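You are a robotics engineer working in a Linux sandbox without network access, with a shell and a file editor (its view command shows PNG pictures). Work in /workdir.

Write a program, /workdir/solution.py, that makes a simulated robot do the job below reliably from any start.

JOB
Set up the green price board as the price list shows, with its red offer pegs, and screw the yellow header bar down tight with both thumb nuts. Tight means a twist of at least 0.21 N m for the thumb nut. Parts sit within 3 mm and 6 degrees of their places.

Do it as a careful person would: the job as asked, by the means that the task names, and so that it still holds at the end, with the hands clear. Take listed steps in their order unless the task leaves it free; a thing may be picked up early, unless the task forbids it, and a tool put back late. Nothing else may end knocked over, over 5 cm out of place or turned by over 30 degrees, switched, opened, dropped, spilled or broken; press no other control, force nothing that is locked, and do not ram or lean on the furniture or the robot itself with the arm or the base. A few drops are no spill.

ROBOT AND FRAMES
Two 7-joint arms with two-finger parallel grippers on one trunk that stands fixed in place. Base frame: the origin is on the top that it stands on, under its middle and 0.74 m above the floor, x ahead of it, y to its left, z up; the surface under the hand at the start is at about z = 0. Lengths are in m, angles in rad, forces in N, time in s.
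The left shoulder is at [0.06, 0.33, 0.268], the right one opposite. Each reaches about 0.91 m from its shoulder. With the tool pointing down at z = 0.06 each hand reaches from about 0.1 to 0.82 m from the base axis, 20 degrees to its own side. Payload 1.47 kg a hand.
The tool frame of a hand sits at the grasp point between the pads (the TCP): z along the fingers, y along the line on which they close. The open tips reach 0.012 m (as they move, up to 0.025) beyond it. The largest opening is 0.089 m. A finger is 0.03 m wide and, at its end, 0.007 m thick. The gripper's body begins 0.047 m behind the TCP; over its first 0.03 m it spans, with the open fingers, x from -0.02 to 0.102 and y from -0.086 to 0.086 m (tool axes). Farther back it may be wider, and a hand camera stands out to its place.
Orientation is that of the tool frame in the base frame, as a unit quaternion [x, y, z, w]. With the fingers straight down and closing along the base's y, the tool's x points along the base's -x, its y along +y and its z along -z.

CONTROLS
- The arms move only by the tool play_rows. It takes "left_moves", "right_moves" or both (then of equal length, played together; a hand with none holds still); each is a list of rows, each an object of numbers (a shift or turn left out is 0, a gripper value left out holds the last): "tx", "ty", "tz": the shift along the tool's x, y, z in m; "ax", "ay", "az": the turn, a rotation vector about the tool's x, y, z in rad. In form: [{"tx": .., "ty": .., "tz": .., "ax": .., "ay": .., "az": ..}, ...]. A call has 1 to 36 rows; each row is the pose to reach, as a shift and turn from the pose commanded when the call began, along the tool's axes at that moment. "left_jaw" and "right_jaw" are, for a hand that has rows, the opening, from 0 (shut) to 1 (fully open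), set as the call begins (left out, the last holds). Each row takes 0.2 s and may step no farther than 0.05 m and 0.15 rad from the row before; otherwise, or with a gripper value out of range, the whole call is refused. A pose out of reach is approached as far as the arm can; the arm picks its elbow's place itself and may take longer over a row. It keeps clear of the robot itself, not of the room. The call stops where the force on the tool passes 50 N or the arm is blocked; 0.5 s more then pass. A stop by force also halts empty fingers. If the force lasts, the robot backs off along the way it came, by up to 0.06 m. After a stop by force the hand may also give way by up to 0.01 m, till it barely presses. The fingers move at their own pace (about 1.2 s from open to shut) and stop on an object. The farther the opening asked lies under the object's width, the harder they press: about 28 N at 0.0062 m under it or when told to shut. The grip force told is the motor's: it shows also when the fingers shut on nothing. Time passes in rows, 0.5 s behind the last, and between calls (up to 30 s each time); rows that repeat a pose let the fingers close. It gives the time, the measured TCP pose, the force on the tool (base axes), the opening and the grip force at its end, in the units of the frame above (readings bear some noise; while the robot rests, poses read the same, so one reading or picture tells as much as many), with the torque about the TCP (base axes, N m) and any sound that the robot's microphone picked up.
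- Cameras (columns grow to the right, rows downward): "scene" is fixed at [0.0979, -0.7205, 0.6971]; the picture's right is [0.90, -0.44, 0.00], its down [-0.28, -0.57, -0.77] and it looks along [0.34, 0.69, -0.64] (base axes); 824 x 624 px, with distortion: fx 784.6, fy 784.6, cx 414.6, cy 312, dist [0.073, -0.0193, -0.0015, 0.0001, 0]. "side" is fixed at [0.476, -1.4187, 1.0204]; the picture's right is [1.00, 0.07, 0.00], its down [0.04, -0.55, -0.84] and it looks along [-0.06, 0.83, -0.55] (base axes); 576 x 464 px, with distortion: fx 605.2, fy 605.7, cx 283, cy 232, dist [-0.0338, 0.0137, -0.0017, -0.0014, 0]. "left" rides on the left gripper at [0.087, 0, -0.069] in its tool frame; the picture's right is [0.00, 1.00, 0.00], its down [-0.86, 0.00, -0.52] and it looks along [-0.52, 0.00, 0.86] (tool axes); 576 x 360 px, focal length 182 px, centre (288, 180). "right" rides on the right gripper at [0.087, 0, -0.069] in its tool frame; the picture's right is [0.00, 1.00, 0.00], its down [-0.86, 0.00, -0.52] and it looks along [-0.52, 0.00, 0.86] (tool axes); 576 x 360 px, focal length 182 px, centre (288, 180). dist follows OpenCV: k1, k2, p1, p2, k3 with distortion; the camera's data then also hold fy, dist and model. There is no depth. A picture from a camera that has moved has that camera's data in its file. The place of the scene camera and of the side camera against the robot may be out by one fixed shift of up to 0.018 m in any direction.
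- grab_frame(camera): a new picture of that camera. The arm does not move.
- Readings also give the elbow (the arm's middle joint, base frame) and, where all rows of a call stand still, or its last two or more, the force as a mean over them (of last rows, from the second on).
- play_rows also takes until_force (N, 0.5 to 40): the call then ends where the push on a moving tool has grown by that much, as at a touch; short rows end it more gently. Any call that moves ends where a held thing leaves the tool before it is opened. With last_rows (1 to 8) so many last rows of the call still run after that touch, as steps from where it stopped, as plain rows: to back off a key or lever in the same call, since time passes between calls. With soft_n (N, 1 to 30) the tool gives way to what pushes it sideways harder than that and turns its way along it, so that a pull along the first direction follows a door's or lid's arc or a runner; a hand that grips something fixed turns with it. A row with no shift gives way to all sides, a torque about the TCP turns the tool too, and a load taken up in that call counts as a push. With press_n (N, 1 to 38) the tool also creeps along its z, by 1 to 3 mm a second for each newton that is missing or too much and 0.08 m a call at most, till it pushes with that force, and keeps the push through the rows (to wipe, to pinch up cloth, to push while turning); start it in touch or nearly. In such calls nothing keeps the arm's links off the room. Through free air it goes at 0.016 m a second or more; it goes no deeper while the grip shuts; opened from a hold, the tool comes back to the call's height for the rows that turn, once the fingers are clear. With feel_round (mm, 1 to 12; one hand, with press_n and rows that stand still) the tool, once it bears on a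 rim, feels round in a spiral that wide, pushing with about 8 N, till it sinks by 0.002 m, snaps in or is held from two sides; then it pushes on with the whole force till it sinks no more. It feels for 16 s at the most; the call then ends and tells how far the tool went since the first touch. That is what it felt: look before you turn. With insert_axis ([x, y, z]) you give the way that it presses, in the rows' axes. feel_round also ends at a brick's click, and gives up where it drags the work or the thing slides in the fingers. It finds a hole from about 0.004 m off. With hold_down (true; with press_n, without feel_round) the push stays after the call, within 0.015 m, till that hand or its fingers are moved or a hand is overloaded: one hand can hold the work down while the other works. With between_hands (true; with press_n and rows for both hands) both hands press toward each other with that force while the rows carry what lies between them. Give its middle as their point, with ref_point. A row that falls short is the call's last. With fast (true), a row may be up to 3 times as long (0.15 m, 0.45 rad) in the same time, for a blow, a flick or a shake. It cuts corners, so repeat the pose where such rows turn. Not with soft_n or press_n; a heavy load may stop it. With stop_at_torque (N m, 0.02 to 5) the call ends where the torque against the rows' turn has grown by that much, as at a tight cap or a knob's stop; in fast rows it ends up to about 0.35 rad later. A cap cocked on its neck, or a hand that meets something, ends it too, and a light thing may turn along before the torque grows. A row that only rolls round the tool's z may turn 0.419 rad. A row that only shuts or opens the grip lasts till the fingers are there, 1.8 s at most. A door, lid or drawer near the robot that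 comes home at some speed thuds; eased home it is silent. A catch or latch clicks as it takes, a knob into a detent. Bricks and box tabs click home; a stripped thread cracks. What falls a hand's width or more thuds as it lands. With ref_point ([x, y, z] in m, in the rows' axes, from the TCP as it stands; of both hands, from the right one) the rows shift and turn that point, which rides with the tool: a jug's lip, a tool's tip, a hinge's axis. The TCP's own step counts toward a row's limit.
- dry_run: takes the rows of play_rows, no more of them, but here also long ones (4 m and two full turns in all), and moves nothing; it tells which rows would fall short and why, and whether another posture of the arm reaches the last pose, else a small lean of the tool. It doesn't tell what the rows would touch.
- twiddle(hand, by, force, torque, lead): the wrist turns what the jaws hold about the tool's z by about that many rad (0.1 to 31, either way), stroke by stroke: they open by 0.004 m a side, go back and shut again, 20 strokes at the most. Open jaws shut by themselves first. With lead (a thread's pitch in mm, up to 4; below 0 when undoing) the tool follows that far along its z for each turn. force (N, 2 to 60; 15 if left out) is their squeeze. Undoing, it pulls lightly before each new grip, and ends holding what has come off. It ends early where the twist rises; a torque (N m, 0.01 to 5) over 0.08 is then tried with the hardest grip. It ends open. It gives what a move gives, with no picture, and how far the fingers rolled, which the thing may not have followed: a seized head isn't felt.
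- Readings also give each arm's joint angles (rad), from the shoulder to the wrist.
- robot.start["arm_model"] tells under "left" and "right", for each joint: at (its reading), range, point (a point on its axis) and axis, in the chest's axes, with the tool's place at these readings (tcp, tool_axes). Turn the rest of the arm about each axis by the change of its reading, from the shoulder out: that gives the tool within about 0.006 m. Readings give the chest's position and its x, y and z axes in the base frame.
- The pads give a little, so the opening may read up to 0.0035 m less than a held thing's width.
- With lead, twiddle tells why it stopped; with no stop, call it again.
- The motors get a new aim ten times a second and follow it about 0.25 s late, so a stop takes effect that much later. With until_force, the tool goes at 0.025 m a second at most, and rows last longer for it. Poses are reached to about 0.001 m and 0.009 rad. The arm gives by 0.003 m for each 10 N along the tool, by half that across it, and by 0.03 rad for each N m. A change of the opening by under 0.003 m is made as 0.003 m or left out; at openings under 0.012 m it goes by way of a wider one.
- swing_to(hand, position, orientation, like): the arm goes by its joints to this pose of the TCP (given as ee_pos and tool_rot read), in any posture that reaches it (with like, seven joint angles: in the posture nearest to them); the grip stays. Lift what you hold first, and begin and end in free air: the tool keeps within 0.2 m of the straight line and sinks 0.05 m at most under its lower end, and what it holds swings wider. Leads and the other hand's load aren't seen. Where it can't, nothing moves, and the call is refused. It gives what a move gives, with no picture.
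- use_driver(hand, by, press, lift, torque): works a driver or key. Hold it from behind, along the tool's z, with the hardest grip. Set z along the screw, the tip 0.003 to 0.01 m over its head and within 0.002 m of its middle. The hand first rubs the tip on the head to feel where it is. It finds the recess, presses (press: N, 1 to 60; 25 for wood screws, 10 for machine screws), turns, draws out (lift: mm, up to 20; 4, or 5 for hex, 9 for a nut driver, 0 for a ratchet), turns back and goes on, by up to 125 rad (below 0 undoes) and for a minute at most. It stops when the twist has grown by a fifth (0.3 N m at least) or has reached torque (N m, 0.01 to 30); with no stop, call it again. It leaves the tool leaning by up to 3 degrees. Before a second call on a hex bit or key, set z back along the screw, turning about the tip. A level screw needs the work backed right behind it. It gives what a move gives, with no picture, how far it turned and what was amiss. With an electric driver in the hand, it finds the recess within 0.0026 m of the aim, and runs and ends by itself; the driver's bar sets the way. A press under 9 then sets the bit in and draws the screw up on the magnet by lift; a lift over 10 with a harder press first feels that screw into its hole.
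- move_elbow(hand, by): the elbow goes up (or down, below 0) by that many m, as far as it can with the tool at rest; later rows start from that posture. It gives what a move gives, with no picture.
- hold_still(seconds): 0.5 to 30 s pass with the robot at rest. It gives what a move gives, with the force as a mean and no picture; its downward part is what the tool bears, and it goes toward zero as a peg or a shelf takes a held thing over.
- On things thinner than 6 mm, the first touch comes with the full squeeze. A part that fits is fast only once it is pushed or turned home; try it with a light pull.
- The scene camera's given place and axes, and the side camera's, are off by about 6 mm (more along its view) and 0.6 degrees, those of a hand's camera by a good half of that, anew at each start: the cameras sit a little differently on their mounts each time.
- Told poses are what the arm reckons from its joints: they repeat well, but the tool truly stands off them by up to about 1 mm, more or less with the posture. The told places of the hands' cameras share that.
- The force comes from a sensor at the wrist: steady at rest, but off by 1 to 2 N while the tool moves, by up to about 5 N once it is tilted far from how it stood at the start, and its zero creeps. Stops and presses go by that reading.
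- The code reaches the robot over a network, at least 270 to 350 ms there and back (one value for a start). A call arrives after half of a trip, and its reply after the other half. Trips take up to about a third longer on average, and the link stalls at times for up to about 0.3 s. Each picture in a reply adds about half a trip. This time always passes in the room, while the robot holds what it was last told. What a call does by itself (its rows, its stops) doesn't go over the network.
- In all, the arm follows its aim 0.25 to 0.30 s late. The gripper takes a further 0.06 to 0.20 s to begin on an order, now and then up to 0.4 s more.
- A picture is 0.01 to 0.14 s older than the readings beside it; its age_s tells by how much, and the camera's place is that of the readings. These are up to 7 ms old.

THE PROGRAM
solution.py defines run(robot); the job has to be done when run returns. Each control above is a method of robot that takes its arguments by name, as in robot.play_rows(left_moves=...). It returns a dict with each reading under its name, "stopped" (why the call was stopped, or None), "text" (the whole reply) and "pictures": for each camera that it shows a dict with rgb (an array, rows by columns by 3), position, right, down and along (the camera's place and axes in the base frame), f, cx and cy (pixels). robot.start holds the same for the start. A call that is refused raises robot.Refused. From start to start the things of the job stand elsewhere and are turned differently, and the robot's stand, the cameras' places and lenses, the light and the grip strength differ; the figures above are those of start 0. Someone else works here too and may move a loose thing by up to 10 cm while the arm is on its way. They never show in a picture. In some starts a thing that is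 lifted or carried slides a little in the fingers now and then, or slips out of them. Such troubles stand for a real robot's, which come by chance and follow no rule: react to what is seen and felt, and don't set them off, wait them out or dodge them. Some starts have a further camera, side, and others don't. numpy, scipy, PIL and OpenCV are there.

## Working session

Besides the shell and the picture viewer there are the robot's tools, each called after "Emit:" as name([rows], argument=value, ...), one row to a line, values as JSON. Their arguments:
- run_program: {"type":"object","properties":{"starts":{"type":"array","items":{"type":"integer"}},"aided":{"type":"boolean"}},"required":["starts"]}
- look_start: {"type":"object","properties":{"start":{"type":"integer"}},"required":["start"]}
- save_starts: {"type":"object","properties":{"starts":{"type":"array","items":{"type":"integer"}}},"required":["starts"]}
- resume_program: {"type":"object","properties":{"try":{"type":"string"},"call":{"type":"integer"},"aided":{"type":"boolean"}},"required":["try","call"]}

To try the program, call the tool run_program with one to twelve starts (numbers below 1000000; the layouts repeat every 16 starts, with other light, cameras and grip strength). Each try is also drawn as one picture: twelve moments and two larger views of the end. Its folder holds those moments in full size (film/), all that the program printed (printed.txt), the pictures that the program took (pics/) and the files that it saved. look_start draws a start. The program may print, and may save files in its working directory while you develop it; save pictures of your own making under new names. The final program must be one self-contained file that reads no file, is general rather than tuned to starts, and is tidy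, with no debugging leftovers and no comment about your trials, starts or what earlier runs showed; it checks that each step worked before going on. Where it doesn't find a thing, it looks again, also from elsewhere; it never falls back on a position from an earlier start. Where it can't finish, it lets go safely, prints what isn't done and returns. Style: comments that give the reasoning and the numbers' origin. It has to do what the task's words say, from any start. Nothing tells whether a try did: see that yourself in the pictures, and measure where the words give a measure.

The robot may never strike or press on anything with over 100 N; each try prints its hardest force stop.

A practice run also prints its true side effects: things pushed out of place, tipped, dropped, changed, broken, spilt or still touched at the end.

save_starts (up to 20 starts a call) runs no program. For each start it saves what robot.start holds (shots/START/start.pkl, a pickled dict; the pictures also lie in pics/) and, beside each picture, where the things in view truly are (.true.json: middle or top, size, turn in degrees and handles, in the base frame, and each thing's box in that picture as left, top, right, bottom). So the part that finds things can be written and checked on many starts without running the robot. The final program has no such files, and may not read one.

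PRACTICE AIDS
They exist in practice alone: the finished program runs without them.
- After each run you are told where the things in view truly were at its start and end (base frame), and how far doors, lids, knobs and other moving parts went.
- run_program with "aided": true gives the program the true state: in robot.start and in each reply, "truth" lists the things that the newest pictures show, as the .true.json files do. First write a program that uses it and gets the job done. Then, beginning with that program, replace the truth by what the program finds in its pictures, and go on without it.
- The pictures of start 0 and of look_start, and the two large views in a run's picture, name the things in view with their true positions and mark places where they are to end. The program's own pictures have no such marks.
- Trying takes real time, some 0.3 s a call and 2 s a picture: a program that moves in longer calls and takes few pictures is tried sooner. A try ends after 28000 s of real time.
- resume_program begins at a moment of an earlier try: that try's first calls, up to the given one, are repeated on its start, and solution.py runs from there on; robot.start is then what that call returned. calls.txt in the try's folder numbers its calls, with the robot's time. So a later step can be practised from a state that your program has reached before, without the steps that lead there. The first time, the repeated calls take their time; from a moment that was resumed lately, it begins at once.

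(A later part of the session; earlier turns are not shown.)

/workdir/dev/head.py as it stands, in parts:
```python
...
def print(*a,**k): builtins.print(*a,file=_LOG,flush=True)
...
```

Emit:
run_program(starts=[80,81,82,83,84,85,86,87,88,89])

```text
start 80: the program ran to its end; ended at 1679 s after 842 calls; force stops 0; side effects: none; picture: runs/042_start80/film.png
truly, at the start (base frame, m): price board middle [0.387, 0.027, 0.023], turned 83.0 degrees; pine name block middle [0.316, -0.145, 0.016], turned -86.0 degrees; number one block middle [0.382, 0.246, 0.016], turned -82.0 degrees; number two block middle [0.274, 0.319, 0.016], turned -67.0 degrees; number zero block middle [0.489, 0.173, 0.016], turned -80.0 degrees; offer peg middle [0.666, -0.252, 0.012], turned -72.0 degrees; softener name block middle [0.405, -0.197, 0.016], turned -96.0 degrees; number one block middle [0.232, 0.096, 0.016], turned -74.0 degrees; number seven block middle [0.173, 0.043, 0.016], turned -89.0 degrees; number five block middle [0.48, 0.272, 0.016], turned -77.0 degrees; drink mix name block middle [0.177, -0.025, 0.016], turned -119.0 degrees; number three block middle [0.327, 0.339, 0.016], turned -61.0 degrees; number four block middle [0.382, 0.196, 0.016], turned -62.0 degrees; number nine block middle [0.177, 0.23, 0.016], turned -103.0 degrees; offer peg middle [0.352, -0.216, 0.012], turned -132.0 degrees; header bar middle [0.473, -0.203, 0.006], turned -97.0 degrees
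truly, at the end (base frame, m): price board middle [0.387, 0.027, 0.023], turned 83.0 degrees; pine name block middle [0.358, -0.031, 0.027], turned 83.0 degrees; number one block middle [0.416, 0.012, 0.027], turned 82.0 degrees; number two block middle [0.368, 0.049, 0.027], turned 83.0 degrees; number zero block middle [0.372, 0.08, 0.027], turned 84.0 degrees; offer peg middle [0.479, 0.099, 0.023], turned 100.0 degrees; softener name block middle [0.409, -0.038, 0.027], turned 83.0 degrees; number one block middle [0.364, 0.018, 0.027], turned 82.0 degrees; number seven block middle [0.419, 0.043, 0.027], turned 83.0 degrees; number five block middle [0.424, 0.074, 0.027], turned 83.0 degrees; drink mix name block middle [0.461, -0.045, 0.027], turned 83.0 degrees; number three block middle [0.467, 0.005, 0.027], turned 83.0 degrees; number four block middle [0.471, 0.036, 0.027], turned 83.0 degrees; number nine block middle [0.475, 0.067, 0.027], turned 83.0 degrees; offer peg middle [0.376, 0.112, 0.023], turned 40.0 degrees; header bar middle [0.302, 0.039, 0.024], turned 83.0 degrees
Trouble: the board could not be measured.
Trouble: the board could not be measured.
Trouble: the fingers did not close on the 1.
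A thumb nut is tightened to 0.31 N m.
A thumb nut is tightened to 0.29 N m.
The board is set up and both nuts are tight.

start 81: the program ran to its end; ended at 1377 s after 674 calls; force stops 0; side effects: none; picture: runs/042_start81/film.png
truly, at the start (base frame, m): price board middle [0.348, 0.188, 0.023], turned -90.0 degrees; pine name block middle [0.333, -0.008, 0.016], turned -98.0 degrees; number one block middle [0.386, 0.399, 0.016], turned -74.0 degrees; number two block middle [0.19, 0.441, 0.016], turned -57.0 degrees; number zero block middle [0.476, 0.347, 0.016], turned -95.0 degrees; offer peg middle [0.272, -0.064, 0.012], turned 0.0 degrees; softener name block middle [0.467, 0.009, 0.016], turned -68.0 degrees; number one block middle [0.353, 0.329, 0.016], turned -68.0 degrees; number seven block middle [0.152, 0.216, 0.016], turned -74.0 degrees; number five block middle [0.48, 0.444, 0.016], turned -65.0 degrees; drink mix name block middle [0.187, 0.077, 0.016], turned -64.0 degrees; number three block middle [0.344, 0.483, 0.016], turned -88.0 degrees; number four block middle [0.416, 0.331, 0.016], turned -89.0 degrees; number nine block middle [0.175, 0.386, 0.016], turned -79.0 degrees; offer peg middle [0.165, 0.167, 0.012], turned 113.0 degrees; header bar middle [0.529, -0.145, 0.006], turned -20.0 degrees
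truly, at the end (base frame, m): price board middle [0.347, 0.188, 0.023], turned -90.0 degrees; pine name block middle [0.37, 0.249, 0.027], turned -90.0 degrees; number one block middle [0.37, 0.199, 0.027], turned -91.0 degrees; number two block middle [0.37, 0.168, 0.027], turned -90.0 degrees; number zero block middle [0.369, 0.137, 0.027], turned -90.0 degrees; offer peg middle [0.369, 0.104, 0.023], turned -31.0 degrees; softener name block middle [0.318, 0.249, 0.027], turned -90.0 degrees; number one block middle [0.318, 0.199, 0.027], turned -90.0 degrees; number seven block middle [0.318, 0.168, 0.027], turned -90.0 degrees; number five block middle [0.317, 0.137, 0.027], turned -91.0 degrees; drink mix name block middle [0.266, 0.25, 0.027], turned -91.0 degrees; number three block middle [0.266, 0.2, 0.027], turned -90.0 degrees; number four block middle [0.265, 0.169, 0.027], turned -90.0 degrees; number nine block middle [0.265, 0.138, 0.027], turned -90.0 degrees; offer peg middle [0.265, 0.105, 0.023], turned 97.0 degrees; header bar middle [0.434, 0.186, 0.024], turned -91.0 degrees
A thumb nut is tightened to 0.30 N m.
A thumb nut is tightened to 0.31 N m.
The board is set up and both nuts are tight.

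start 82: the program ran to its end; ended at 1746 s after 740 calls; force stops 0; side effects: none; picture: runs/042_start82/film.png
truly, at the start (base frame, m): price board middle [0.402, 0.013, 0.023], turned -171.0 degrees; pine name block middle [0.328, -0.175, 0.016], turned -87.0 degrees; number one block middle [0.424, 0.258, 0.016], turned -72.0 degrees; number two block middle [0.162, 0.218, 0.016], turned -99.0 degrees; number zero block middle [0.454, 0.172, 0.016], turned -99.0 degrees; offer peg middle [0.241, -0.005, 0.012], turned 75.0 degrees; softener name block middle [0.42, -0.168, 0.016], turned -126.0 degrees; number one block middle [0.251, 0.114, 0.016], turned -81.0 degrees; number seven block middle [0.221, 0.055, 0.016], turned -119.0 degrees; number five block middle [0.501, 0.237, 0.016], turned -97.0 degrees; drink mix name block middle [0.2, -0.072, 0.016], turned -51.0 degrees; number three block middle [0.335, 0.356, 0.016], turned -78.0 degrees; number four block middle [0.326, 0.178, 0.016], turned -96.0 degrees; number nine block middle [0.281, 0.239, 0.016], turned -114.0 degrees; offer peg middle [0.303, -0.261, 0.012], turned -156.0 degrees; header bar middle [0.616, -0.277, 0.006], turned -8.0 degrees
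truly, at the end (base frame, m): price board middle [0.402, 0.013, 0.023], turned -171.0 degrees; pine name block middle [0.466, 0.001, 0.027], turned -171.0 degrees; number one block middle [0.417, -0.007, 0.027], turned -173.0 degrees; number two block middle [0.387, -0.012, 0.027], turned -171.0 degrees; number zero block middle [0.356, -0.017, 0.027], turned -171.0 degrees; offer peg middle [0.324, -0.022, 0.023], turned -37.0 degrees; softener name block middle [0.458, 0.052, 0.027], turned -171.0 degrees; number one block middle [0.409, 0.044, 0.027], turned -172.0 degrees; number seven block middle [0.378, 0.039, 0.027], turned -171.0 degrees; number five block middle [0.348, 0.035, 0.027], turned -171.0 degrees; drink mix name block middle [0.451, 0.103, 0.027], turned -171.0 degrees; number three block middle [0.401, 0.096, 0.027], turned -171.0 degrees; number four block middle [0.37, 0.091, 0.027], turned -170.0 degrees; number nine block middle [0.34, 0.086, 0.027], turned -170.0 degrees; offer peg middle [0.307, 0.081, 0.023], turned 89.0 degrees; header bar middle [0.415, -0.073, 0.024], turned -171.0 degrees
Trouble: the drink mix slipped out of the fingers.
A thumb nut is tightened to 0.31 N m.
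Trouble: the nut slipped out of the fingers.
A thumb nut is tightened to 0.34 N m.
The board is set up and both nuts are tight.

start 83: the program ran to its end; ended at 1517 s after 736 calls; force stops 0; side effects: none; picture: runs/042_start83/film.png
truly, at the start (base frame, m): price board middle [0.256, 0.015, 0.023], turned -78.0 degrees; pine name block middle [0.338, -0.153, 0.016], turned -74.0 degrees; number one block middle [0.403, 0.257, 0.016], turned -56.0 degrees; number two block middle [0.123, 0.232, 0.016], turned -47.0 degrees; number zero block middle [0.456, 0.115, 0.016], turned -100.0 degrees; offer peg middle [0.239, -0.258, 0.012], turned -106.0 degrees; softener name block middle [0.427, -0.129, 0.016], turned -95.0 degrees; number one block middle [0.334, 0.167, 0.016], turned -81.0 degrees; number seven block middle [0.215, 0.165, 0.016], turned -88.0 degrees; number five block middle [0.483, 0.164, 0.016], turned -87.0 degrees; drink mix name block middle [0.199, -0.164, 0.016], turned -109.0 degrees; number three block middle [0.46, 0.217, 0.016], turned -79.0 degrees; number four block middle [0.424, 0.164, 0.016], turned -109.0 degrees; number nine block middle [0.249, 0.277, 0.016], turned -112.0 degrees; offer peg middle [0.412, -0.199, 0.012], turned 13.0 degrees; header bar middle [0.484, -0.2, 0.006], turned -90.0 degrees
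truly, at the end (base frame, m): price board middle [0.257, 0.014, 0.023], turned -79.0 degrees; pine name block middle [0.266, 0.079, 0.027], turned -79.0 degrees; number one block middle [0.225, 0.019, 0.027], turned -79.0 degrees; number two block middle [0.282, -0.001, 0.027], turned -79.0 degrees; number zero block middle [0.288, -0.031, 0.027], turned -79.0 degrees; offer peg middle [0.295, -0.063, 0.023], turned 26.0 degrees; softener name block middle [0.215, 0.068, 0.027], turned -79.0 degrees; number one block middle [0.276, 0.03, 0.027], turned -80.0 degrees; number seven block middle [0.231, -0.01, 0.027], turned -79.0 degrees; number five block middle [0.237, -0.041, 0.027], turned -79.0 degrees; drink mix name block middle [0.164, 0.058, 0.027], turned -79.0 degrees; number three block middle [0.174, 0.01, 0.027], turned -79.0 degrees; number four block middle [0.18, -0.021, 0.027], turned -79.0 degrees; number nine block middle [0.186, -0.052, 0.027], turned -79.0 degrees; offer peg middle [0.193, -0.083, 0.023], turned -5.0 degrees; header bar middle [0.342, 0.031, 0.024], turned -79.0 degrees
Trouble: the fingers did not close on the pine.
Trouble: the peg is not in the hand as it should be.
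A thumb nut is tightened to 0.30 N m.
A thumb nut is tightened to 0.30 N m.
The board is set up and both nuts are tight.

start 84: the program ran to its end; ended at 1495 s after 755 calls; force stops 0; side effects: none; picture: runs/042_start84/film.png
truly, at the start (base frame, m): price board middle [0.309, -0.001, 0.023], turned -89.0 degrees; pine name block middle [0.296, -0.203, 0.016], turned -98.0 degrees; number one block middle [0.368, 0.258, 0.016], turned -76.0 degrees; number two block middle [0.204, 0.331, 0.016], turned -103.0 degrees; number zero block middle [0.425, 0.145, 0.016], turned -110.0 degrees; offer peg middle [0.17, 0.091, 0.012], turned 85.0 degrees; softener name block middle [0.36, -0.148, 0.016], turned -86.0 degrees; number one block middle [0.27, 0.167, 0.016], turned -93.0 degrees; number seven block middle [0.154, 0.148, 0.016], turned -96.0 degrees; number five block middle [0.437, 0.201, 0.016], turned -116.0 degrees; drink mix name block middle [0.175, -0.175, 0.016], turned -89.0 degrees; number three block middle [0.3, 0.302, 0.016], turned -70.0 degrees; number four block middle [0.362, 0.202, 0.016], turned -93.0 degrees; number nine block middle [0.21, 0.175, 0.016], turned -108.0 degrees; offer peg middle [0.081, -0.019, 0.012], turned 33.0 degrees; header bar middle [0.434, -0.248, 0.006], turned -94.0 degrees
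truly, at the end (base frame, m): price board middle [0.31, -0.002, 0.023], turned -89.0 degrees; pine name block middle [0.331, 0.06, 0.027], turned -90.0 degrees; number one block middle [0.28, 0.01, 0.027], turned -89.0 degrees; number two block middle [0.332, -0.021, 0.027], turned -90.0 degrees; number zero block middle [0.332, -0.052, 0.027], turned -89.0 degrees; offer peg middle [0.333, -0.085, 0.023], turned 26.0 degrees; softener name block middle [0.279, 0.06, 0.027], turned -90.0 degrees; number one block middle [0.332, 0.011, 0.027], turned -90.0 degrees; number seven block middle [0.28, -0.021, 0.027], turned -89.0 degrees; number five block middle [0.28, -0.053, 0.027], turned -90.0 degrees; drink mix name block middle [0.228, 0.059, 0.027], turned -90.0 degrees; number three block middle [0.228, 0.009, 0.027], turned -90.0 degrees; number four block middle [0.228, -0.021, 0.027], turned -90.0 degrees; number nine block middle [0.229, -0.052, 0.027], turned -90.0 degrees; offer peg middle [0.229, -0.086, 0.023], turned 18.0 degrees; header bar middle [0.397, -0.002, 0.024], turned -90.0 degrees
A thumb nut is tightened to 0.29 N m.
A thumb nut is tightened to 0.28 N m.
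The board is set up and both nuts are tight.

start 85: the program ran to its end; ended at 1754 s after 829 calls; force stops 0; side effects: none; picture: runs/042_start85/film.png
truly, at the start (base frame, m): price board middle [0.396, 0.004, 0.023], turned -89.0 degrees; pine name block middle [0.315, -0.161, 0.016], turned -91.0 degrees; number one block middle [0.414, 0.251, 0.016], turned -104.0 degrees; number two block middle [0.25, 0.336, 0.016], turned -123.0 degrees; number zero block middle [0.46, 0.164, 0.016], turned -80.0 degrees; offer peg middle [0.217, -0.335, 0.012], turned 178.0 degrees; softener name block middle [0.421, -0.156, 0.016], turned -75.0 degrees; number one block middle [0.198, 0.06, 0.016], turned -87.0 degrees; number seven block middle [0.214, 0.143, 0.016], turned -106.0 degrees; number five block middle [0.505, 0.242, 0.016], turned -88.0 degrees; drink mix name block middle [0.213, -0.15, 0.016], turned -105.0 degrees; number three block middle [0.331, 0.314, 0.016], turned -111.0 degrees; number four block middle [0.329, 0.188, 0.016], turned -115.0 degrees; number nine block middle [0.229, 0.214, 0.016], turned -71.0 degrees; offer peg middle [0.144, 0.057, 0.012], turned -169.0 degrees; header bar middle [0.337, -0.241, 0.006], turned -179.0 degrees
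truly, at the end (base frame, m): price board middle [0.396, 0.005, 0.023], turned -89.0 degrees; pine name block middle [0.418, 0.067, 0.027], turned -89.0 degrees; number one block middle [0.418, 0.017, 0.027], turned -90.0 degrees; number two block middle [0.419, -0.014, 0.027], turned -90.0 degrees; number zero block middle [0.419, -0.045, 0.027], turned -90.0 degrees; offer peg middle [0.419, -0.078, 0.023], turned 74.0 degrees; softener name block middle [0.366, 0.066, 0.027], turned -90.0 degrees; number one block middle [0.366, 0.016, 0.027], turned -91.0 degrees; number seven block middle [0.366, -0.015, 0.027], turned -91.0 degrees; number five block middle [0.366, -0.046, 0.027], turned -90.0 degrees; drink mix name block middle [0.314, 0.065, 0.027], turned -89.0 degrees; number three block middle [0.314, 0.016, 0.027], turned -90.0 degrees; number four block middle [0.314, -0.015, 0.027], turned -91.0 degrees; number nine block middle [0.314, -0.046, 0.027], turned -90.0 degrees; offer peg middle [0.315, -0.08, 0.023], turned 161.0 degrees; header bar middle [0.484, 0.005, 0.024], turned -89.0 degrees
Trouble: the fingers did not close on the 7.
Trouble: the 2 slipped out of the fingers.
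A thumb nut is tightened to 0.31 N m.
Trouble: the nut slipped out of the fingers.
A thumb nut is tightened to 0.35 N m.
The board is set up and both nuts are tight.

start 86: the program ran to its end; ended at 1528 s after 731 calls; force stops 0; side effects: none; picture: runs/042_start86/film.png
truly, at the start (base frame, m): price board middle [0.392, 0.037, 0.023], turned -87.0 degrees; pine name block middle [0.33, -0.184, 0.016], turned -105.0 degrees; number one block middle [0.408, 0.246, 0.016], turned -69.0 degrees; number two block middle [0.168, 0.255, 0.016], turned -75.0 degrees; number zero block middle [0.484, 0.186, 0.016], turned -89.0 degrees; offer peg middle [0.255, -0.262, 0.012], turned -47.0 degrees; softener name block middle [0.41, -0.127, 0.016], turned -106.0 degrees; number one block middle [0.353, 0.19, 0.016], turned -76.0 degrees; number seven block middle [0.213, 0.17, 0.016], turned -65.0 degrees; number five block middle [0.454, 0.302, 0.016], turned -78.0 degrees; drink mix name block middle [0.268, -0.126, 0.016], turned -70.0 degrees; number three block middle [0.322, 0.326, 0.016], turned -127.0 degrees; number four block middle [0.427, 0.179, 0.016], turned -117.0 degrees; number nine block middle [0.228, 0.248, 0.016], turned -76.0 degrees; offer peg middle [0.208, -0.091, 0.012], turned 72.0 degrees; header bar middle [0.537, -0.279, 0.006], turned -156.0 degrees
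truly, at the end (base frame, m): price board middle [0.387, 0.037, 0.023], turned -86.0 degrees; pine name block middle [0.404, 0.1, 0.027], turned -85.0 degrees; number one block middle [0.408, 0.051, 0.027], turned -86.0 degrees; number two block middle [0.41, 0.02, 0.027], turned -85.0 degrees; number zero block middle [0.413, -0.011, 0.027], turned -86.0 degrees; offer peg middle [0.312, -0.052, 0.023], turned -87.0 degrees; softener name block middle [0.352, 0.096, 0.027], turned -85.0 degrees; number one block middle [0.356, 0.046, 0.027], turned -86.0 degrees; number seven block middle [0.358, 0.016, 0.027], turned -86.0 degrees; number five block middle [0.361, -0.016, 0.027], turned -86.0 degrees; drink mix name block middle [0.301, 0.093, 0.027], turned -85.0 degrees; number three block middle [0.304, 0.042, 0.027], turned -85.0 degrees; number four block middle [0.307, 0.012, 0.027], turned -85.0 degrees; number nine block middle [0.309, -0.019, 0.027], turned -86.0 degrees; offer peg middle [0.415, -0.045, 0.023], turned 47.0 degrees; header bar middle [0.474, 0.043, 0.024], turned -85.0 degrees
Trouble: the fingers did not close on the 4.
A thumb nut is tightened to 0.30 N m.
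A thumb nut is tightened to 0.30 N m.
The board is set up and both nuts are tight.

start 87: the program ran to its end; ended at 1449 s after 652 calls; force stops 0; side effects: none; picture: runs/042_start87/film.png
truly, at the start (base frame, m): price board middle [0.398, -0.087, 0.023], turned -85.0 degrees; pine name block middle [0.325, -0.254, 0.016], turned -82.0 degrees; number one block middle [0.418, 0.136, 0.016], turned -95.0 degrees; number two block middle [0.146, 0.184, 0.016], turned -87.0 degrees; number zero block middle [0.474, 0.091, 0.016], turned -88.0 degrees; offer peg middle [0.236, -0.138, 0.012], turned -38.0 degrees; softener name block middle [0.462, -0.251, 0.016], turned -97.0 degrees; number one block middle [0.318, 0.094, 0.016], turned -82.0 degrees; number seven block middle [0.221, 0.065, 0.016], turned -124.0 degrees; number five block middle [0.469, 0.138, 0.016], turned -95.0 degrees; drink mix name block middle [0.251, -0.265, 0.016], turned -58.0 degrees; number three block middle [0.314, 0.229, 0.016], turned -104.0 degrees; number four block middle [0.371, 0.065, 0.016], turned -101.0 degrees; number nine block middle [0.178, 0.121, 0.016], turned -56.0 degrees; offer peg middle [0.327, -0.325, 0.012], turned 61.0 degrees; header bar middle [0.536, -0.402, 0.006], turned 11.0 degrees
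truly, at the end (base frame, m): price board middle [0.398, -0.088, 0.023], turned -86.0 degrees; pine name block middle [0.415, -0.024, 0.027], turned -85.0 degrees; number one block middle [0.419, -0.074, 0.027], turned -85.0 degrees; number two block middle [0.421, -0.105, 0.027], turned -85.0 degrees; number zero block middle [0.424, -0.136, 0.027], turned -85.0 degrees; offer peg middle [0.426, -0.168, 0.023], turned 176.0 degrees; softener name block middle [0.363, -0.028, 0.027], turned -86.0 degrees; number one block middle [0.367, -0.078, 0.027], turned -84.0 degrees; number seven block middle [0.369, -0.109, 0.027], turned -85.0 degrees; number five block middle [0.371, -0.14, 0.027], turned -85.0 degrees; drink mix name block middle [0.311, -0.033, 0.027], turned -86.0 degrees; number three block middle [0.315, -0.082, 0.027], turned -86.0 degrees; number four block middle [0.317, -0.113, 0.027], turned -86.0 degrees; number nine block middle [0.319, -0.144, 0.027], turned -86.0 degrees; offer peg middle [0.323, -0.176, 0.023], turned 29.0 degrees; header bar middle [0.484, -0.08, 0.024], turned -86.0 degrees
Trouble: the peg slipped out of the fingers.
A thumb nut is tightened to 0.35 N m.
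A thumb nut is tightened to 0.31 N m.
The board is set up and both nuts are tight.

start 88: the program ran to its end; ended at 1518 s after 750 calls; force stops 0; side effects: none; picture: runs/042_start88/film.png
truly, at the start (base frame, m): price board middle [0.286, 0.022, 0.023], turned 5.0 degrees; pine name block middle [0.304, -0.154, 0.016], turned -95.0 degrees; number one block middle [0.349, 0.234, 0.016], turned -80.0 degrees; number two block middle [0.314, 0.354, 0.016], turned -58.0 degrees; number zero block middle [0.404, 0.174, 0.016], turned -98.0 degrees; offer peg middle [0.068, -0.082, 0.012], turned -153.0 degrees; softener name block middle [0.437, -0.063, 0.016], turned -84.0 degrees; number one block middle [0.296, 0.199, 0.016], turned -88.0 degrees; number seven block middle [0.13, 0.045, 0.016], turned -101.0 degrees; number five block middle [0.408, 0.262, 0.016], turned -100.0 degrees; drink mix name block middle [0.218, -0.165, 0.016], turned -56.0 degrees; number three block middle [0.22, 0.185, 0.016], turned -73.0 degrees; number four block middle [0.354, 0.18, 0.016], turned -94.0 degrees; number nine block middle [0.136, 0.131, 0.016], turned -73.0 degrees; offer peg middle [0.353, -0.217, 0.012], turned -98.0 degrees; header bar middle [0.432, -0.242, 0.006], turned -84.0 degrees
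truly, at the end (base frame, m): price board middle [0.286, 0.02, 0.023], turned 5.0 degrees; pine name block middle [0.223, 0.036, 0.027], turned 5.0 degrees; number one block middle [0.277, -0.011, 0.027], turned 6.0 degrees; number two block middle [0.303, 0.043, 0.027], turned 6.0 degrees; number zero block middle [0.334, 0.046, 0.027], turned 5.0 degrees; offer peg middle [0.376, -0.054, 0.023], turned -102.0 degrees; softener name block middle [0.228, -0.016, 0.027], turned 6.0 degrees; number one block middle [0.272, 0.041, 0.027], turned 6.0 degrees; number seven block middle [0.308, -0.008, 0.027], turned 6.0 degrees; number five block middle [0.339, -0.005, 0.027], turned 6.0 degrees; drink mix name block middle [0.233, -0.068, 0.027], turned 6.0 degrees; number three block middle [0.282, -0.063, 0.027], turned 6.0 degrees; number four block middle [0.313, -0.06, 0.027], turned 6.0 degrees; number nine block middle [0.344, -0.057, 0.027], turned 5.0 degrees; offer peg middle [0.367, 0.05, 0.023], turned -33.0 degrees; header bar middle [0.279, 0.106, 0.024], turned 5.0 degrees
Trouble: the drink mix slipped out of the fingers.
A thumb nut is tightened to 0.34 N m.
A thumb nut is tightened to 0.28 N m.
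The board is set up and both nuts are tight.

start 89: the program ran to its end; ended at 1548 s after 735 calls; force stops 0; side effects: none; picture: runs/042_start89/film.png
truly, at the start (base frame, m): price board middle [0.286, 0.13, 0.023], turned -79.0 degrees; pine name block middle [0.323, -0.064, 0.016], turned -80.0 degrees; number one block middle [0.482, 0.22, 0.016], turned -95.0 degrees; number two block middle [0.194, 0.417, 0.016], turned -104.0 degrees; number zero block middle [0.48, 0.292, 0.016], turned -85.0 degrees; offer peg middle [0.377, -0.167, 0.012], turned -85.0 degrees; softener name block middle [0.379, -0.062, 0.016], turned -84.0 degrees; number one block middle [0.321, 0.278, 0.016], turned -85.0 degrees; number seven block middle [0.255, 0.289, 0.016], turned -124.0 degrees; number five block middle [0.489, 0.386, 0.016], turned -54.0 degrees; drink mix name block middle [0.218, -0.047, 0.016], turned -89.0 degrees; number three block middle [0.349, 0.426, 0.016], turned -88.0 degrees; number four block middle [0.411, 0.304, 0.016], turned -83.0 degrees; number nine block middle [0.17, 0.284, 0.016], turned -111.0 degrees; offer peg middle [0.453, 0.125, 0.012], turned -65.0 degrees; header bar middle [0.501, 0.068, 0.006], turned 91.0 degrees
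truly, at the end (base frame, m): price board middle [0.285, 0.13, 0.023], turned -79.0 degrees; pine name block middle [0.295, 0.195, 0.027], turned -79.0 degrees; number one block middle [0.304, 0.146, 0.027], turned -79.0 degrees; number two block middle [0.31, 0.116, 0.027], turned -78.0 degrees; number zero block middle [0.316, 0.085, 0.027], turned -79.0 degrees; offer peg middle [0.323, 0.053, 0.023], turned -104.0 degrees; softener name block middle [0.244, 0.186, 0.027], turned -79.0 degrees; number one block middle [0.254, 0.136, 0.027], turned -79.0 degrees; number seven block middle [0.259, 0.106, 0.027], turned -80.0 degrees; number five block middle [0.265, 0.075, 0.027], turned -79.0 degrees; drink mix name block middle [0.193, 0.176, 0.027], turned -79.0 degrees; number three block middle [0.202, 0.126, 0.027], turned -79.0 degrees; number four block middle [0.208, 0.096, 0.027], turned -79.0 degrees; number nine block middle [0.214, 0.065, 0.027], turned -79.0 degrees; offer peg middle [0.22, 0.033, 0.023], turned -113.0 degrees; header bar middle [0.371, 0.147, 0.024], turned -79.0 degrees
Trouble: there is no way to the place of the drink mix.
A thumb nut is tightened to 0.30 N m.
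A thumb nut is tightened to 0.33 N m.
The board is set up and both nuts are tight.
```

```bash
cd /workdir; ls runs/042_start80; ls runs/042_start80/film | head -20; cat runs/042_start80/printed.txt | head -20; ls dev
```

```text
calls.txt
film
film.png
pics
printed.txt
solution.py
00_0s.png
01_59s.png
02_104s.png
03_167s.png
04_236s.png
05_405s.png
06_564s.png
07_816s.png
08_960s.png
09_1183s.png
10_1385s.png
11_1679s.png
Trouble: the board could not be measured.
Trouble: the board could not be measured.
Trouble: the fingers did not close on the 1.
A thumb nut is tightened to 0.31 N m.
A thumb nut is tightened to 0.29 N m.
The board is set up and both nuts are tight.
art.py
art.txt
build.py
drops.py
ed.py
explib.py
explib2.py
faces.pkl
faces.py
fall_all.sh
geo.py
head.py
hold.pkl
kin.py
layouts.pkl
lib.py
m2.py
m3.py
m4.py
m5.py
m_board.py
m_parts.py
meas.py
mk_resume.py
name_cases.pkl
plot_layouts.py
sheet.py
showpics.py
src_bak_0141
src_bak_0430
src_bak_0650
src_bak_0750
surveys.pkl
t_bar.py
t_bar2.py
t_blk.py
t_blk2.py
t_blk3.py
t_blk4.py
t_cases.py
t_col.py
t_det.py
t_det2.py
t_dims.py
t_fall.py
t_fg.py
t_fit58.py
t_flip.py
t_full.py
t_hit.py
t_hold.py
t_hold2.py
t_hue.py
t_layouts.py
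t_lid.py
t_list.py
t_name.py
t_nut.py
t_odd.py
t_peg.py
t_phys.py
t_plan.py
t_plan2.py
t_q6.py
t_read.py
t_read2.py
t_read3.py
t_seed.py
t_survey.py
t_synth.py
t_tent.py
t_wall.py
t_zoom.py
tail.py
v.py
z.py
z2.py
z3.py
```

View /workdir/runs/042_start80/film.png

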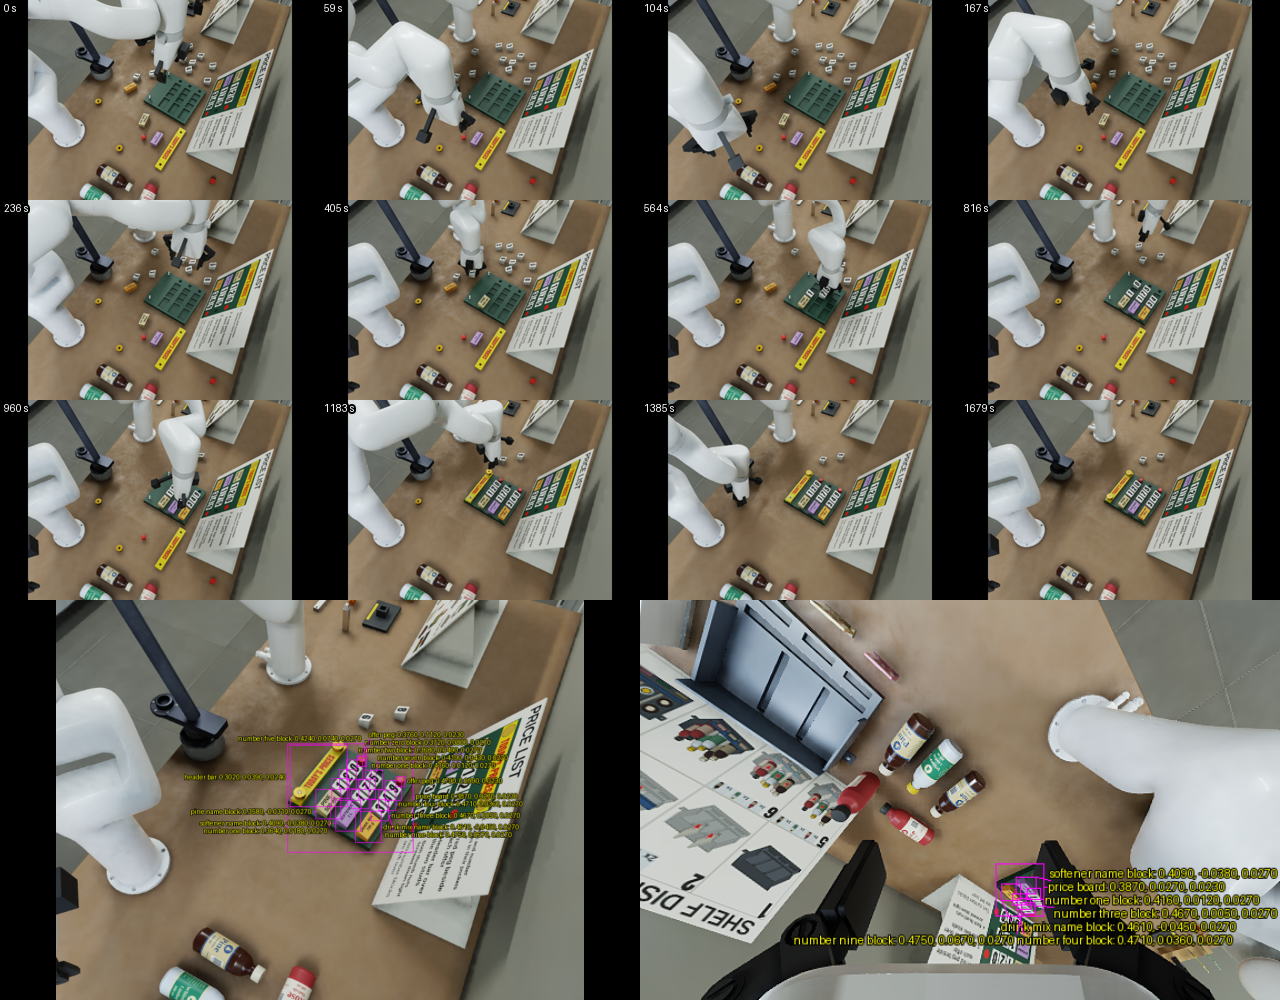

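```bash
cd /workdir; cat > /tmp/chk.py <<'EOF'
import re, numpy as np
T = {
80:"price board middle [0.387, 0.027, 0.023], turned 83.0 degrees; pine name block middle [0.358, -0.031, 0.027], turned 83.0 degrees; number one block middle [0.416, 0.012, 0.027], turned 82.0 degrees; number two block middle [0.368, 0.049, 0.027], turned 83.0 degrees; number zero block middle [0.372, 0.08, 0.027], turned 84.0 degrees; offer peg middle [0.479, 0.099, 0.023], turned 100.0 degrees; softener name block middle [0.409, -0.038, 0.027], turned 83.0 degrees; number one block middle [0.364, 0.018, 0.027], turned 82.0 degrees; number seven block middle [0.419, 0.043, 0.027], turned 83.0 degrees; number five block middle [0.424, 0.074, 0.027], turned 83.0 degrees; drink mix name block middle [0.461, -0.045, 0.027], turned 83.0 degrees; number three block middle [0.467, 0.005, 0.027], turned 83.0 degrees; number four block middle [0.471, 0.036, 0.027], turned 83.0 degrees; number nine block middle [0.475, 0.067, 0.027], turned 83.0 degrees; offer peg middle [0.376, 0.112, 0.023], turned 40.0 degrees; header bar middle [0.302, 0.039, 0.024], turned 83.0 degrees",
81:"price board middle [0.347, 0.188, 0.023], turned -90.0 degrees; pine name block middle [0.37, 0.249, 0.027], turned -90.0 degrees; number one block middle [0.37, 0.199, 0.027], turned -91.0 degrees; number two block middle [0.37, 0.168, 0.027], turned -90.0 degrees; number zero block middle [0.369, 0.137, 0.027], turned -90.0 degrees; offer peg middle [0.369, 0.104, 0.023], turned -31.0 degrees; softener name block middle [0.318, 0.249, 0.027], turned -90.0 degrees; number one block middle [0.318, 0.199, 0.027], turned -90.0 degrees; number seven block middle [0.318, 0.168, 0.027], turned -90.0 degrees; number five block middle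 [0.317, 0.137, 0.027], turned -91.0 degrees; drink mix name block middle [0.266, 0.25, 0.027], turned -91.0 degrees; number three block middle [0.266, 0.2, 0.027], turned -90.0 degrees; number four block middle [0.265, 0.169, 0.027], turned -90.0 degrees; number nine block middle [0.265, 0.138, 0.027], turned -90.0 degrees; offer peg middle [0.265, 0.105, 0.023], turned 97.0 degrees; header bar middle [0.434, 0.186, 0.024], turned -91.0 degrees",
82:"price board middle [0.402, 0.013, 0.023], turned -171.0 degrees; pine name block middle [0.466, 0.001, 0.027], turned -171.0 degrees; number one block middle [0.417, -0.007, 0.027], turned -173.0 degrees; number two block middle [0.387, -0.012, 0.027], turned -171.0 degrees; number zero block middle [0.356, -0.017, 0.027], turned -171.0 degrees; offer peg middle [0.324, -0.022, 0.023], turned -37.0 degrees; softener name block middle [0.458, 0.052, 0.027], turned -171.0 degrees; number one block middle [0.409, 0.044, 0.027], turned -172.0 degrees; number seven block middle [0.378, 0.039, 0.027], turned -171.0 degrees; number five block middle [0.348, 0.035, 0.027], turned -171.0 degrees; drink mix name block middle [0.451, 0.103, 0.027], turned -171.0 degrees; number three block middle [0.401, 0.096, 0.027], turned -171.0 degrees; number four block middle [0.37, 0.091, 0.027], turned -170.0 degrees; number nine block middle [0.34, 0.086, 0.027], turned -170.0 degrees; offer peg middle [0.307, 0.081, 0.023], turned 89.0 degrees; header bar middle [0.415, -0.073, 0.024], turned -171.0 degrees",
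83:"price board middle [0.257, 0.014, 0.023], turned -79.0 degrees; pine name block middle [0.266, 0.079, 0.027], turned -79.0 degrees; number one block middle [0.225, 0.019, 0.027], turned -79.0 degrees; number two block middle [0.282, -0.001, 0.027], turned -79.0 degrees; number zero block middle [0.288, -0.031, 0.027], turned -79.0 degrees; offer peg middle [0.295, -0.063, 0.023], turned 26.0 degrees; softener name block middle [0.215, 0.068, 0.027], turned -79.0 degrees; number one block middle [0.276, 0.03, 0.027], turned -80.0 degrees; number seven block middle [0.231, -0.01, 0.027], turned -79.0 degrees; number five block middle [0.237, -0.041, 0.027], turned -79.0 degrees; drink mix name block middle [0.164, 0.058, 0.027], turned -79.0 degrees; number three block middle [0.174, 0.01, 0.027], turned -79.0 degrees; number four block middle [0.18, -0.021, 0.027], turned -79.0 degrees; number nine block middle [0.186, -0.052, 0.027], turned -79.0 degrees; offer peg middle [0.193, -0.083, 0.023], turned -5.0 degrees; header bar middle [0.342, 0.031, 0.024], turned -79.0 degrees",
84:"price board middle [0.31, -0.002, 0.023], turned -89.0 degrees; pine name block middle [0.331, 0.06, 0.027], turned -90.0 degrees; number one block middle [0.28, 0.01, 0.027], turned -89.0 degrees; number two block middle [0.332, -0.021, 0.027], turned -90.0 degrees; number zero block middle [0.332, -0.052, 0.027], turned -89.0 degrees; offer peg middle [0.333, -0.085, 0.023], turned 26.0 degrees; softener name block middle [0.279, 0.06, 0.027], turned -90.0 degrees; number one block middle [0.332, 0.011, 0.027], turned -90.0 degrees; number seven block middle [0.28, -0.021, 0.027], turned -89.0 degrees; number five block middle [0.28, -0.053, 0.027], turned -90.0 degrees; drink mix name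 block middle [0.228, 0.059, 0.027], turned -90.0 degrees; number three block middle [0.228, 0.009, 0.027], turned -90.0 degrees; number four block middle [0.228, -0.021, 0.027], turned -90.0 degrees; number nine block middle [0.229, -0.052, 0.027], turned -90.0 degrees; offer peg middle [0.229, -0.086, 0.023], turned 18.0 degrees; header bar middle [0.397, -0.002, 0.024], turned -90.0 degrees",
85:"price board middle [0.396, 0.005, 0.023], turned -89.0 degrees; pine name block middle [0.418, 0.067, 0.027], turned -89.0 degrees; number one block middle [0.418, 0.017, 0.027], turned -90.0 degrees; number two block middle [0.419, -0.014, 0.027], turned -90.0 degrees; number zero block middle [0.419, -0.045, 0.027], turned -90.0 degrees; offer peg middle [0.419, -0.078, 0.023], turned 74.0 degrees; softener name block middle [0.366, 0.066, 0.027], turned -90.0 degrees; number one block middle [0.366, 0.016, 0.027], turned -91.0 degrees; number seven block middle [0.366, -0.015, 0.027], turned -91.0 degrees; number five block middle [0.366, -0.046, 0.027], turned -90.0 degrees; drink mix name block middle [0.314, 0.065, 0.027], turned -89.0 degrees; number three block middle [0.314, 0.016, 0.027], turned -90.0 degrees; number four block middle [0.314, -0.015, 0.027], turned -91.0 degrees; number nine block middle [0.314, -0.046, 0.027], turned -90.0 degrees; offer peg middle [0.315, -0.08, 0.023], turned 161.0 degrees; header bar middle [0.484, 0.005, 0.024], turned -89.0 degrees",
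86:"price board middle [0.387, 0.037, 0.023], turned -86.0 degrees; pine name block middle [0.404, 0.1, 0.027], turned -85.0 degrees; number one block middle [0.408, 0.051, 0.027], turned -86.0 degrees; number two block middle [0.41, 0.02, 0.027], turned -85.0 degrees; number zero block middle [0.413, -0.011, 0.027], turned -86.0 degrees; offer peg middle [0.312, -0.052, 0.023], turned -87.0 degrees; softener name block middle [0.352, 0.096, 0.027], turned -85.0 degrees; number one block middle [0.356, 0.046, 0.027], turned -86.0 degrees; number seven block middle [0.358, 0.016, 0.027], turned -86.0 degrees; number five block middle [0.361, -0.016, 0.027], turned -86.0 degrees; drink mix name block middle [0.301, 0.093, 0.027], turned -85.0 degrees; number three block middle [0.304, 0.042, 0.027], turned -85.0 degrees; number four block middle [0.307, 0.012, 0.027], turned -85.0 degrees; number nine block middle [0.309, -0.019, 0.027], turned -86.0 degrees; offer peg middle [0.415, -0.045, 0.023], turned 47.0 degrees; header bar middle [0.474, 0.043, 0.024], turned -85.0 degrees",
87:"price board middle [0.398, -0.088, 0.023], turned -86.0 degrees; pine name block middle [0.415, -0.024, 0.027], turned -85.0 degrees; number one block middle [0.419, -0.074, 0.027], turned -85.0 degrees; number two block middle [0.421, -0.105, 0.027], turned -85.0 degrees; number zero block middle [0.424, -0.136, 0.027], turned -85.0 degrees; offer peg middle [0.426, -0.168, 0.023], turned 176.0 degrees; softener name block middle [0.363, -0.028, 0.027], turned -86.0 degrees; number one block middle [0.367, -0.078, 0.027], turned -84.0 degrees; number seven block middle [0.369, -0.109, 0.027], turned -85.0 degrees; number five block middle [0.371, -0.14, 0.027], turned -85.0 degrees; drink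 mix name block middle [0.311, -0.033, 0.027], turned -86.0 degrees; number three block middle [0.315, -0.082, 0.027], turned -86.0 degrees; number four block middle [0.317, -0.113, 0.027], turned -86.0 degrees; number nine block middle [0.319, -0.144, 0.027], turned -86.0 degrees; offer peg middle [0.323, -0.176, 0.023], turned 29.0 degrees; header bar middle [0.484, -0.08, 0.024], turned -86.0 degrees",
88:"price board middle [0.286, 0.02, 0.023], turned 5.0 degrees; pine name block middle [0.223, 0.036, 0.027], turned 5.0 degrees; number one block middle [0.277, -0.011, 0.027], turned 6.0 degrees; number two block middle [0.303, 0.043, 0.027], turned 6.0 degrees; number zero block middle [0.334, 0.046, 0.027], turned 5.0 degrees; offer peg middle [0.376, -0.054, 0.023], turned -102.0 degrees; softener name block middle [0.228, -0.016, 0.027], turned 6.0 degrees; number one block middle [0.272, 0.041, 0.027], turned 6.0 degrees; number seven block middle [0.308, -0.008, 0.027], turned 6.0 degrees; number five block middle [0.339, -0.005, 0.027], turned 6.0 degrees; drink mix name block middle [0.233, -0.068, 0.027], turned 6.0 degrees; number three block middle [0.282, -0.063, 0.027], turned 6.0 degrees; number four block middle [0.313, -0.06, 0.027], turned 6.0 degrees; number nine block middle [0.344, -0.057, 0.027], turned 5.0 degrees; offer peg middle [0.367, 0.05, 0.023], turned -33.0 degrees; header bar middle [0.279, 0.106, 0.024], turned 5.0 degrees",
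89:"price board middle [0.285, 0.13, 0.023], turned -79.0 degrees; pine name block middle [0.295, 0.195, 0.027], turned -79.0 degrees; number one block middle [0.304, 0.146, 0.027], turned -79.0 degrees; number two block middle [0.31, 0.116, 0.027], turned -78.0 degrees; number zero block middle [0.316, 0.085, 0.027], turned -79.0 degrees; offer peg middle [0.323, 0.053, 0.023], turned -104.0 degrees; softener name block middle [0.244, 0.186, 0.027], turned -79.0 degrees; number one block middle [0.254, 0.136, 0.027], turned -79.0 degrees; number seven block middle [0.259, 0.106, 0.027], turned -80.0 degrees; number five block middle [0.265, 0.075, 0.027], turned -79.0 degrees; drink mix name block middle [0.193, 0.176, 0.027], turned -79.0 degrees; number three block middle [0.202, 0.126, 0.027], turned -79.0 degrees; number four block middle [0.208, 0.096, 0.027], turned -79.0 degrees; number nine block middle [0.214, 0.065, 0.027], turned -79.0 degrees; offer peg middle [0.22, 0.033, 0.023], turned -113.0 degrees; header bar middle [0.371, 0.147, 0.024], turned -79.0 degrees",
}
rows=[0.022,-0.030,-0.082]; cols=[-0.0615,-0.0115,0.0195,0.0505,0.0835]
want={'pine':[(0,0)],'softener':[(1,0)],'drink mix':[(2,0)],'one':[(0,1),(1,1)],'two':[(0,2)],'zero':[(0,3)],'seven':[(1,2)],'five':[(1,3)],'three':[(2,1)],'four':[(2,2)],'nine':[(2,3)],'peg':[(0,4),(2,4)]}
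for s,t in T.items():
    it=[(m[0].strip(),np.array(eval(m[1])),float(m[2])) for m in re.findall(r'([a-z ]+) middle (\[[^\]]*\]), turned (-?[\d.]+)',t)]
    _,b,a=it[0]; c,sn=np.cos(np.radians(a)),np.sin(np.radians(a)); R=np.array([[c,sn],[-sn,c]])
    worst=0;wa=0;used=set();zs=set()
    for n,p,an in it[1:]:
        q=R@(p-b)[:2]
        if 'bar' in n: e=np.linalg.norm(q-[0,0.0865])
        else:
            k=[k for k in want if k in n][0]
            e,rc=min((np.linalg.norm(q-[cols[c_],rows[r]]),(r,c_)) for r,c_ in want[k]); used.add(rc)
        worst=max(worst,e); zs.add(p[2])
        if 'peg' not in n: wa=max(wa,abs((an-a+180)%360-180))
    print(s,'places',len(used),'worst mm %.1f'%(worst*1e3),'worst deg',wa,sorted(float(z) for z in zs))
EOF
python /tmp/chk.py
python - <<'EOF'
import glob, cv2, numpy as np
ims=[]
for s in range(80,90):
    f=sorted(glob.glob(f'/workdir/runs/042_start{s}/film/11_*'))[0]
    im=cv2.imread(f); hsv=cv2.cvtColor(im,cv2.COLOR_BGR2HSV)
    print(s,im.shape)
    im=cv2.resize(im,(494,374)); cv2.putText(im,str(s),(5,25),0,0.9,(0,255,255),2); ims.append(im)
ims+= [np.zeros_like(ims[0])]*2
cv2.imwrite('/workdir/view/ends042.png',np.vstack([np.hstack(ims[i*4:i*4+4]) for i in range(3)]))
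EOF
```

```text
80 places 14 worst mm 1.7 worst deg 1.0 [0.023, 0.024, 0.027]
81 places 14 worst mm 2.1 worst deg 1.0 [0.023, 0.024, 0.027]
82 places 14 worst mm 1.2 worst deg 2.0 [0.023, 0.024, 0.027]
83 places 14 worst mm 1.1 worst deg 1.0 [0.023, 0.024, 0.027]
84 places 14 worst mm 2.0 worst deg 1.0 [0.023, 0.024, 0.027]
85 places 14 worst mm 2.1 worst deg 2.0 [0.023, 0.024, 0.027]
86 places 14 worst mm 1.0 worst deg 1.0 [0.023, 0.024, 0.027]
87 places 14 worst mm 2.0 worst deg 2.0 [0.023, 0.024, 0.027]
88 places 14 worst mm 1.5 worst deg 1.0 [0.023, 0.024, 0.027]
89 places 14 worst mm 1.4 worst deg 1.0 [0.023, 0.024, 0.027]
80 (400, 640, 3)
81 (400, 640, 3)
82 (400, 640, 3)
83 (400, 640, 3)
84 (400, 640, 3)
85 (400, 640, 3)
86 (400, 640, 3)
87 (400, 640, 3)
88 (400, 640, 3)
89 (400, 640, 3)
```

```bash
cd /workdir; python - <<'EOF'
import glob, cv2, numpy as np
ims=[]
for s in range(80,90):
    f=sorted(glob.glob(f'/workdir/runs/042_start{s}/film/11_*'))[0]
    im=cv2.imread(f); hsv=cv2.cvtColor(im,cv2.COLOR_BGR2HSV)
    im=cv2.resize(im[:, 56:584],(528,400)); cv2.putText(im,str(s),(5,25),0,0.9,(0,255,255),2); ims.append(im)
ims+= [np.zeros_like(ims[0])]*2
cv2.imwrite('/workdir/view/ends042.png',np.vstack([np.hstack(ims[i*3:i*3+3]) for i in range(4)]))
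EOF
ls runs/042_start80/pics | wc -l; ls runs/042_start80/pics | tail -8; tail -8 runs/042_start80/calls.txt
```

```text
222
888_right.json
888_right.png
891_right.json
891_right.png
894_right.json
894_right.png
897_right.json
897_right.png
835 1665.5 s grab_frame
836 1667.8 s play_rows
837 1668.1 s dry_run
838 1670.6 s play_rows
839 1673.7 s play_rows
840 1676.5 s play_rows
841 1677.8 s move_elbow
842 1679.1 s play_rows
```

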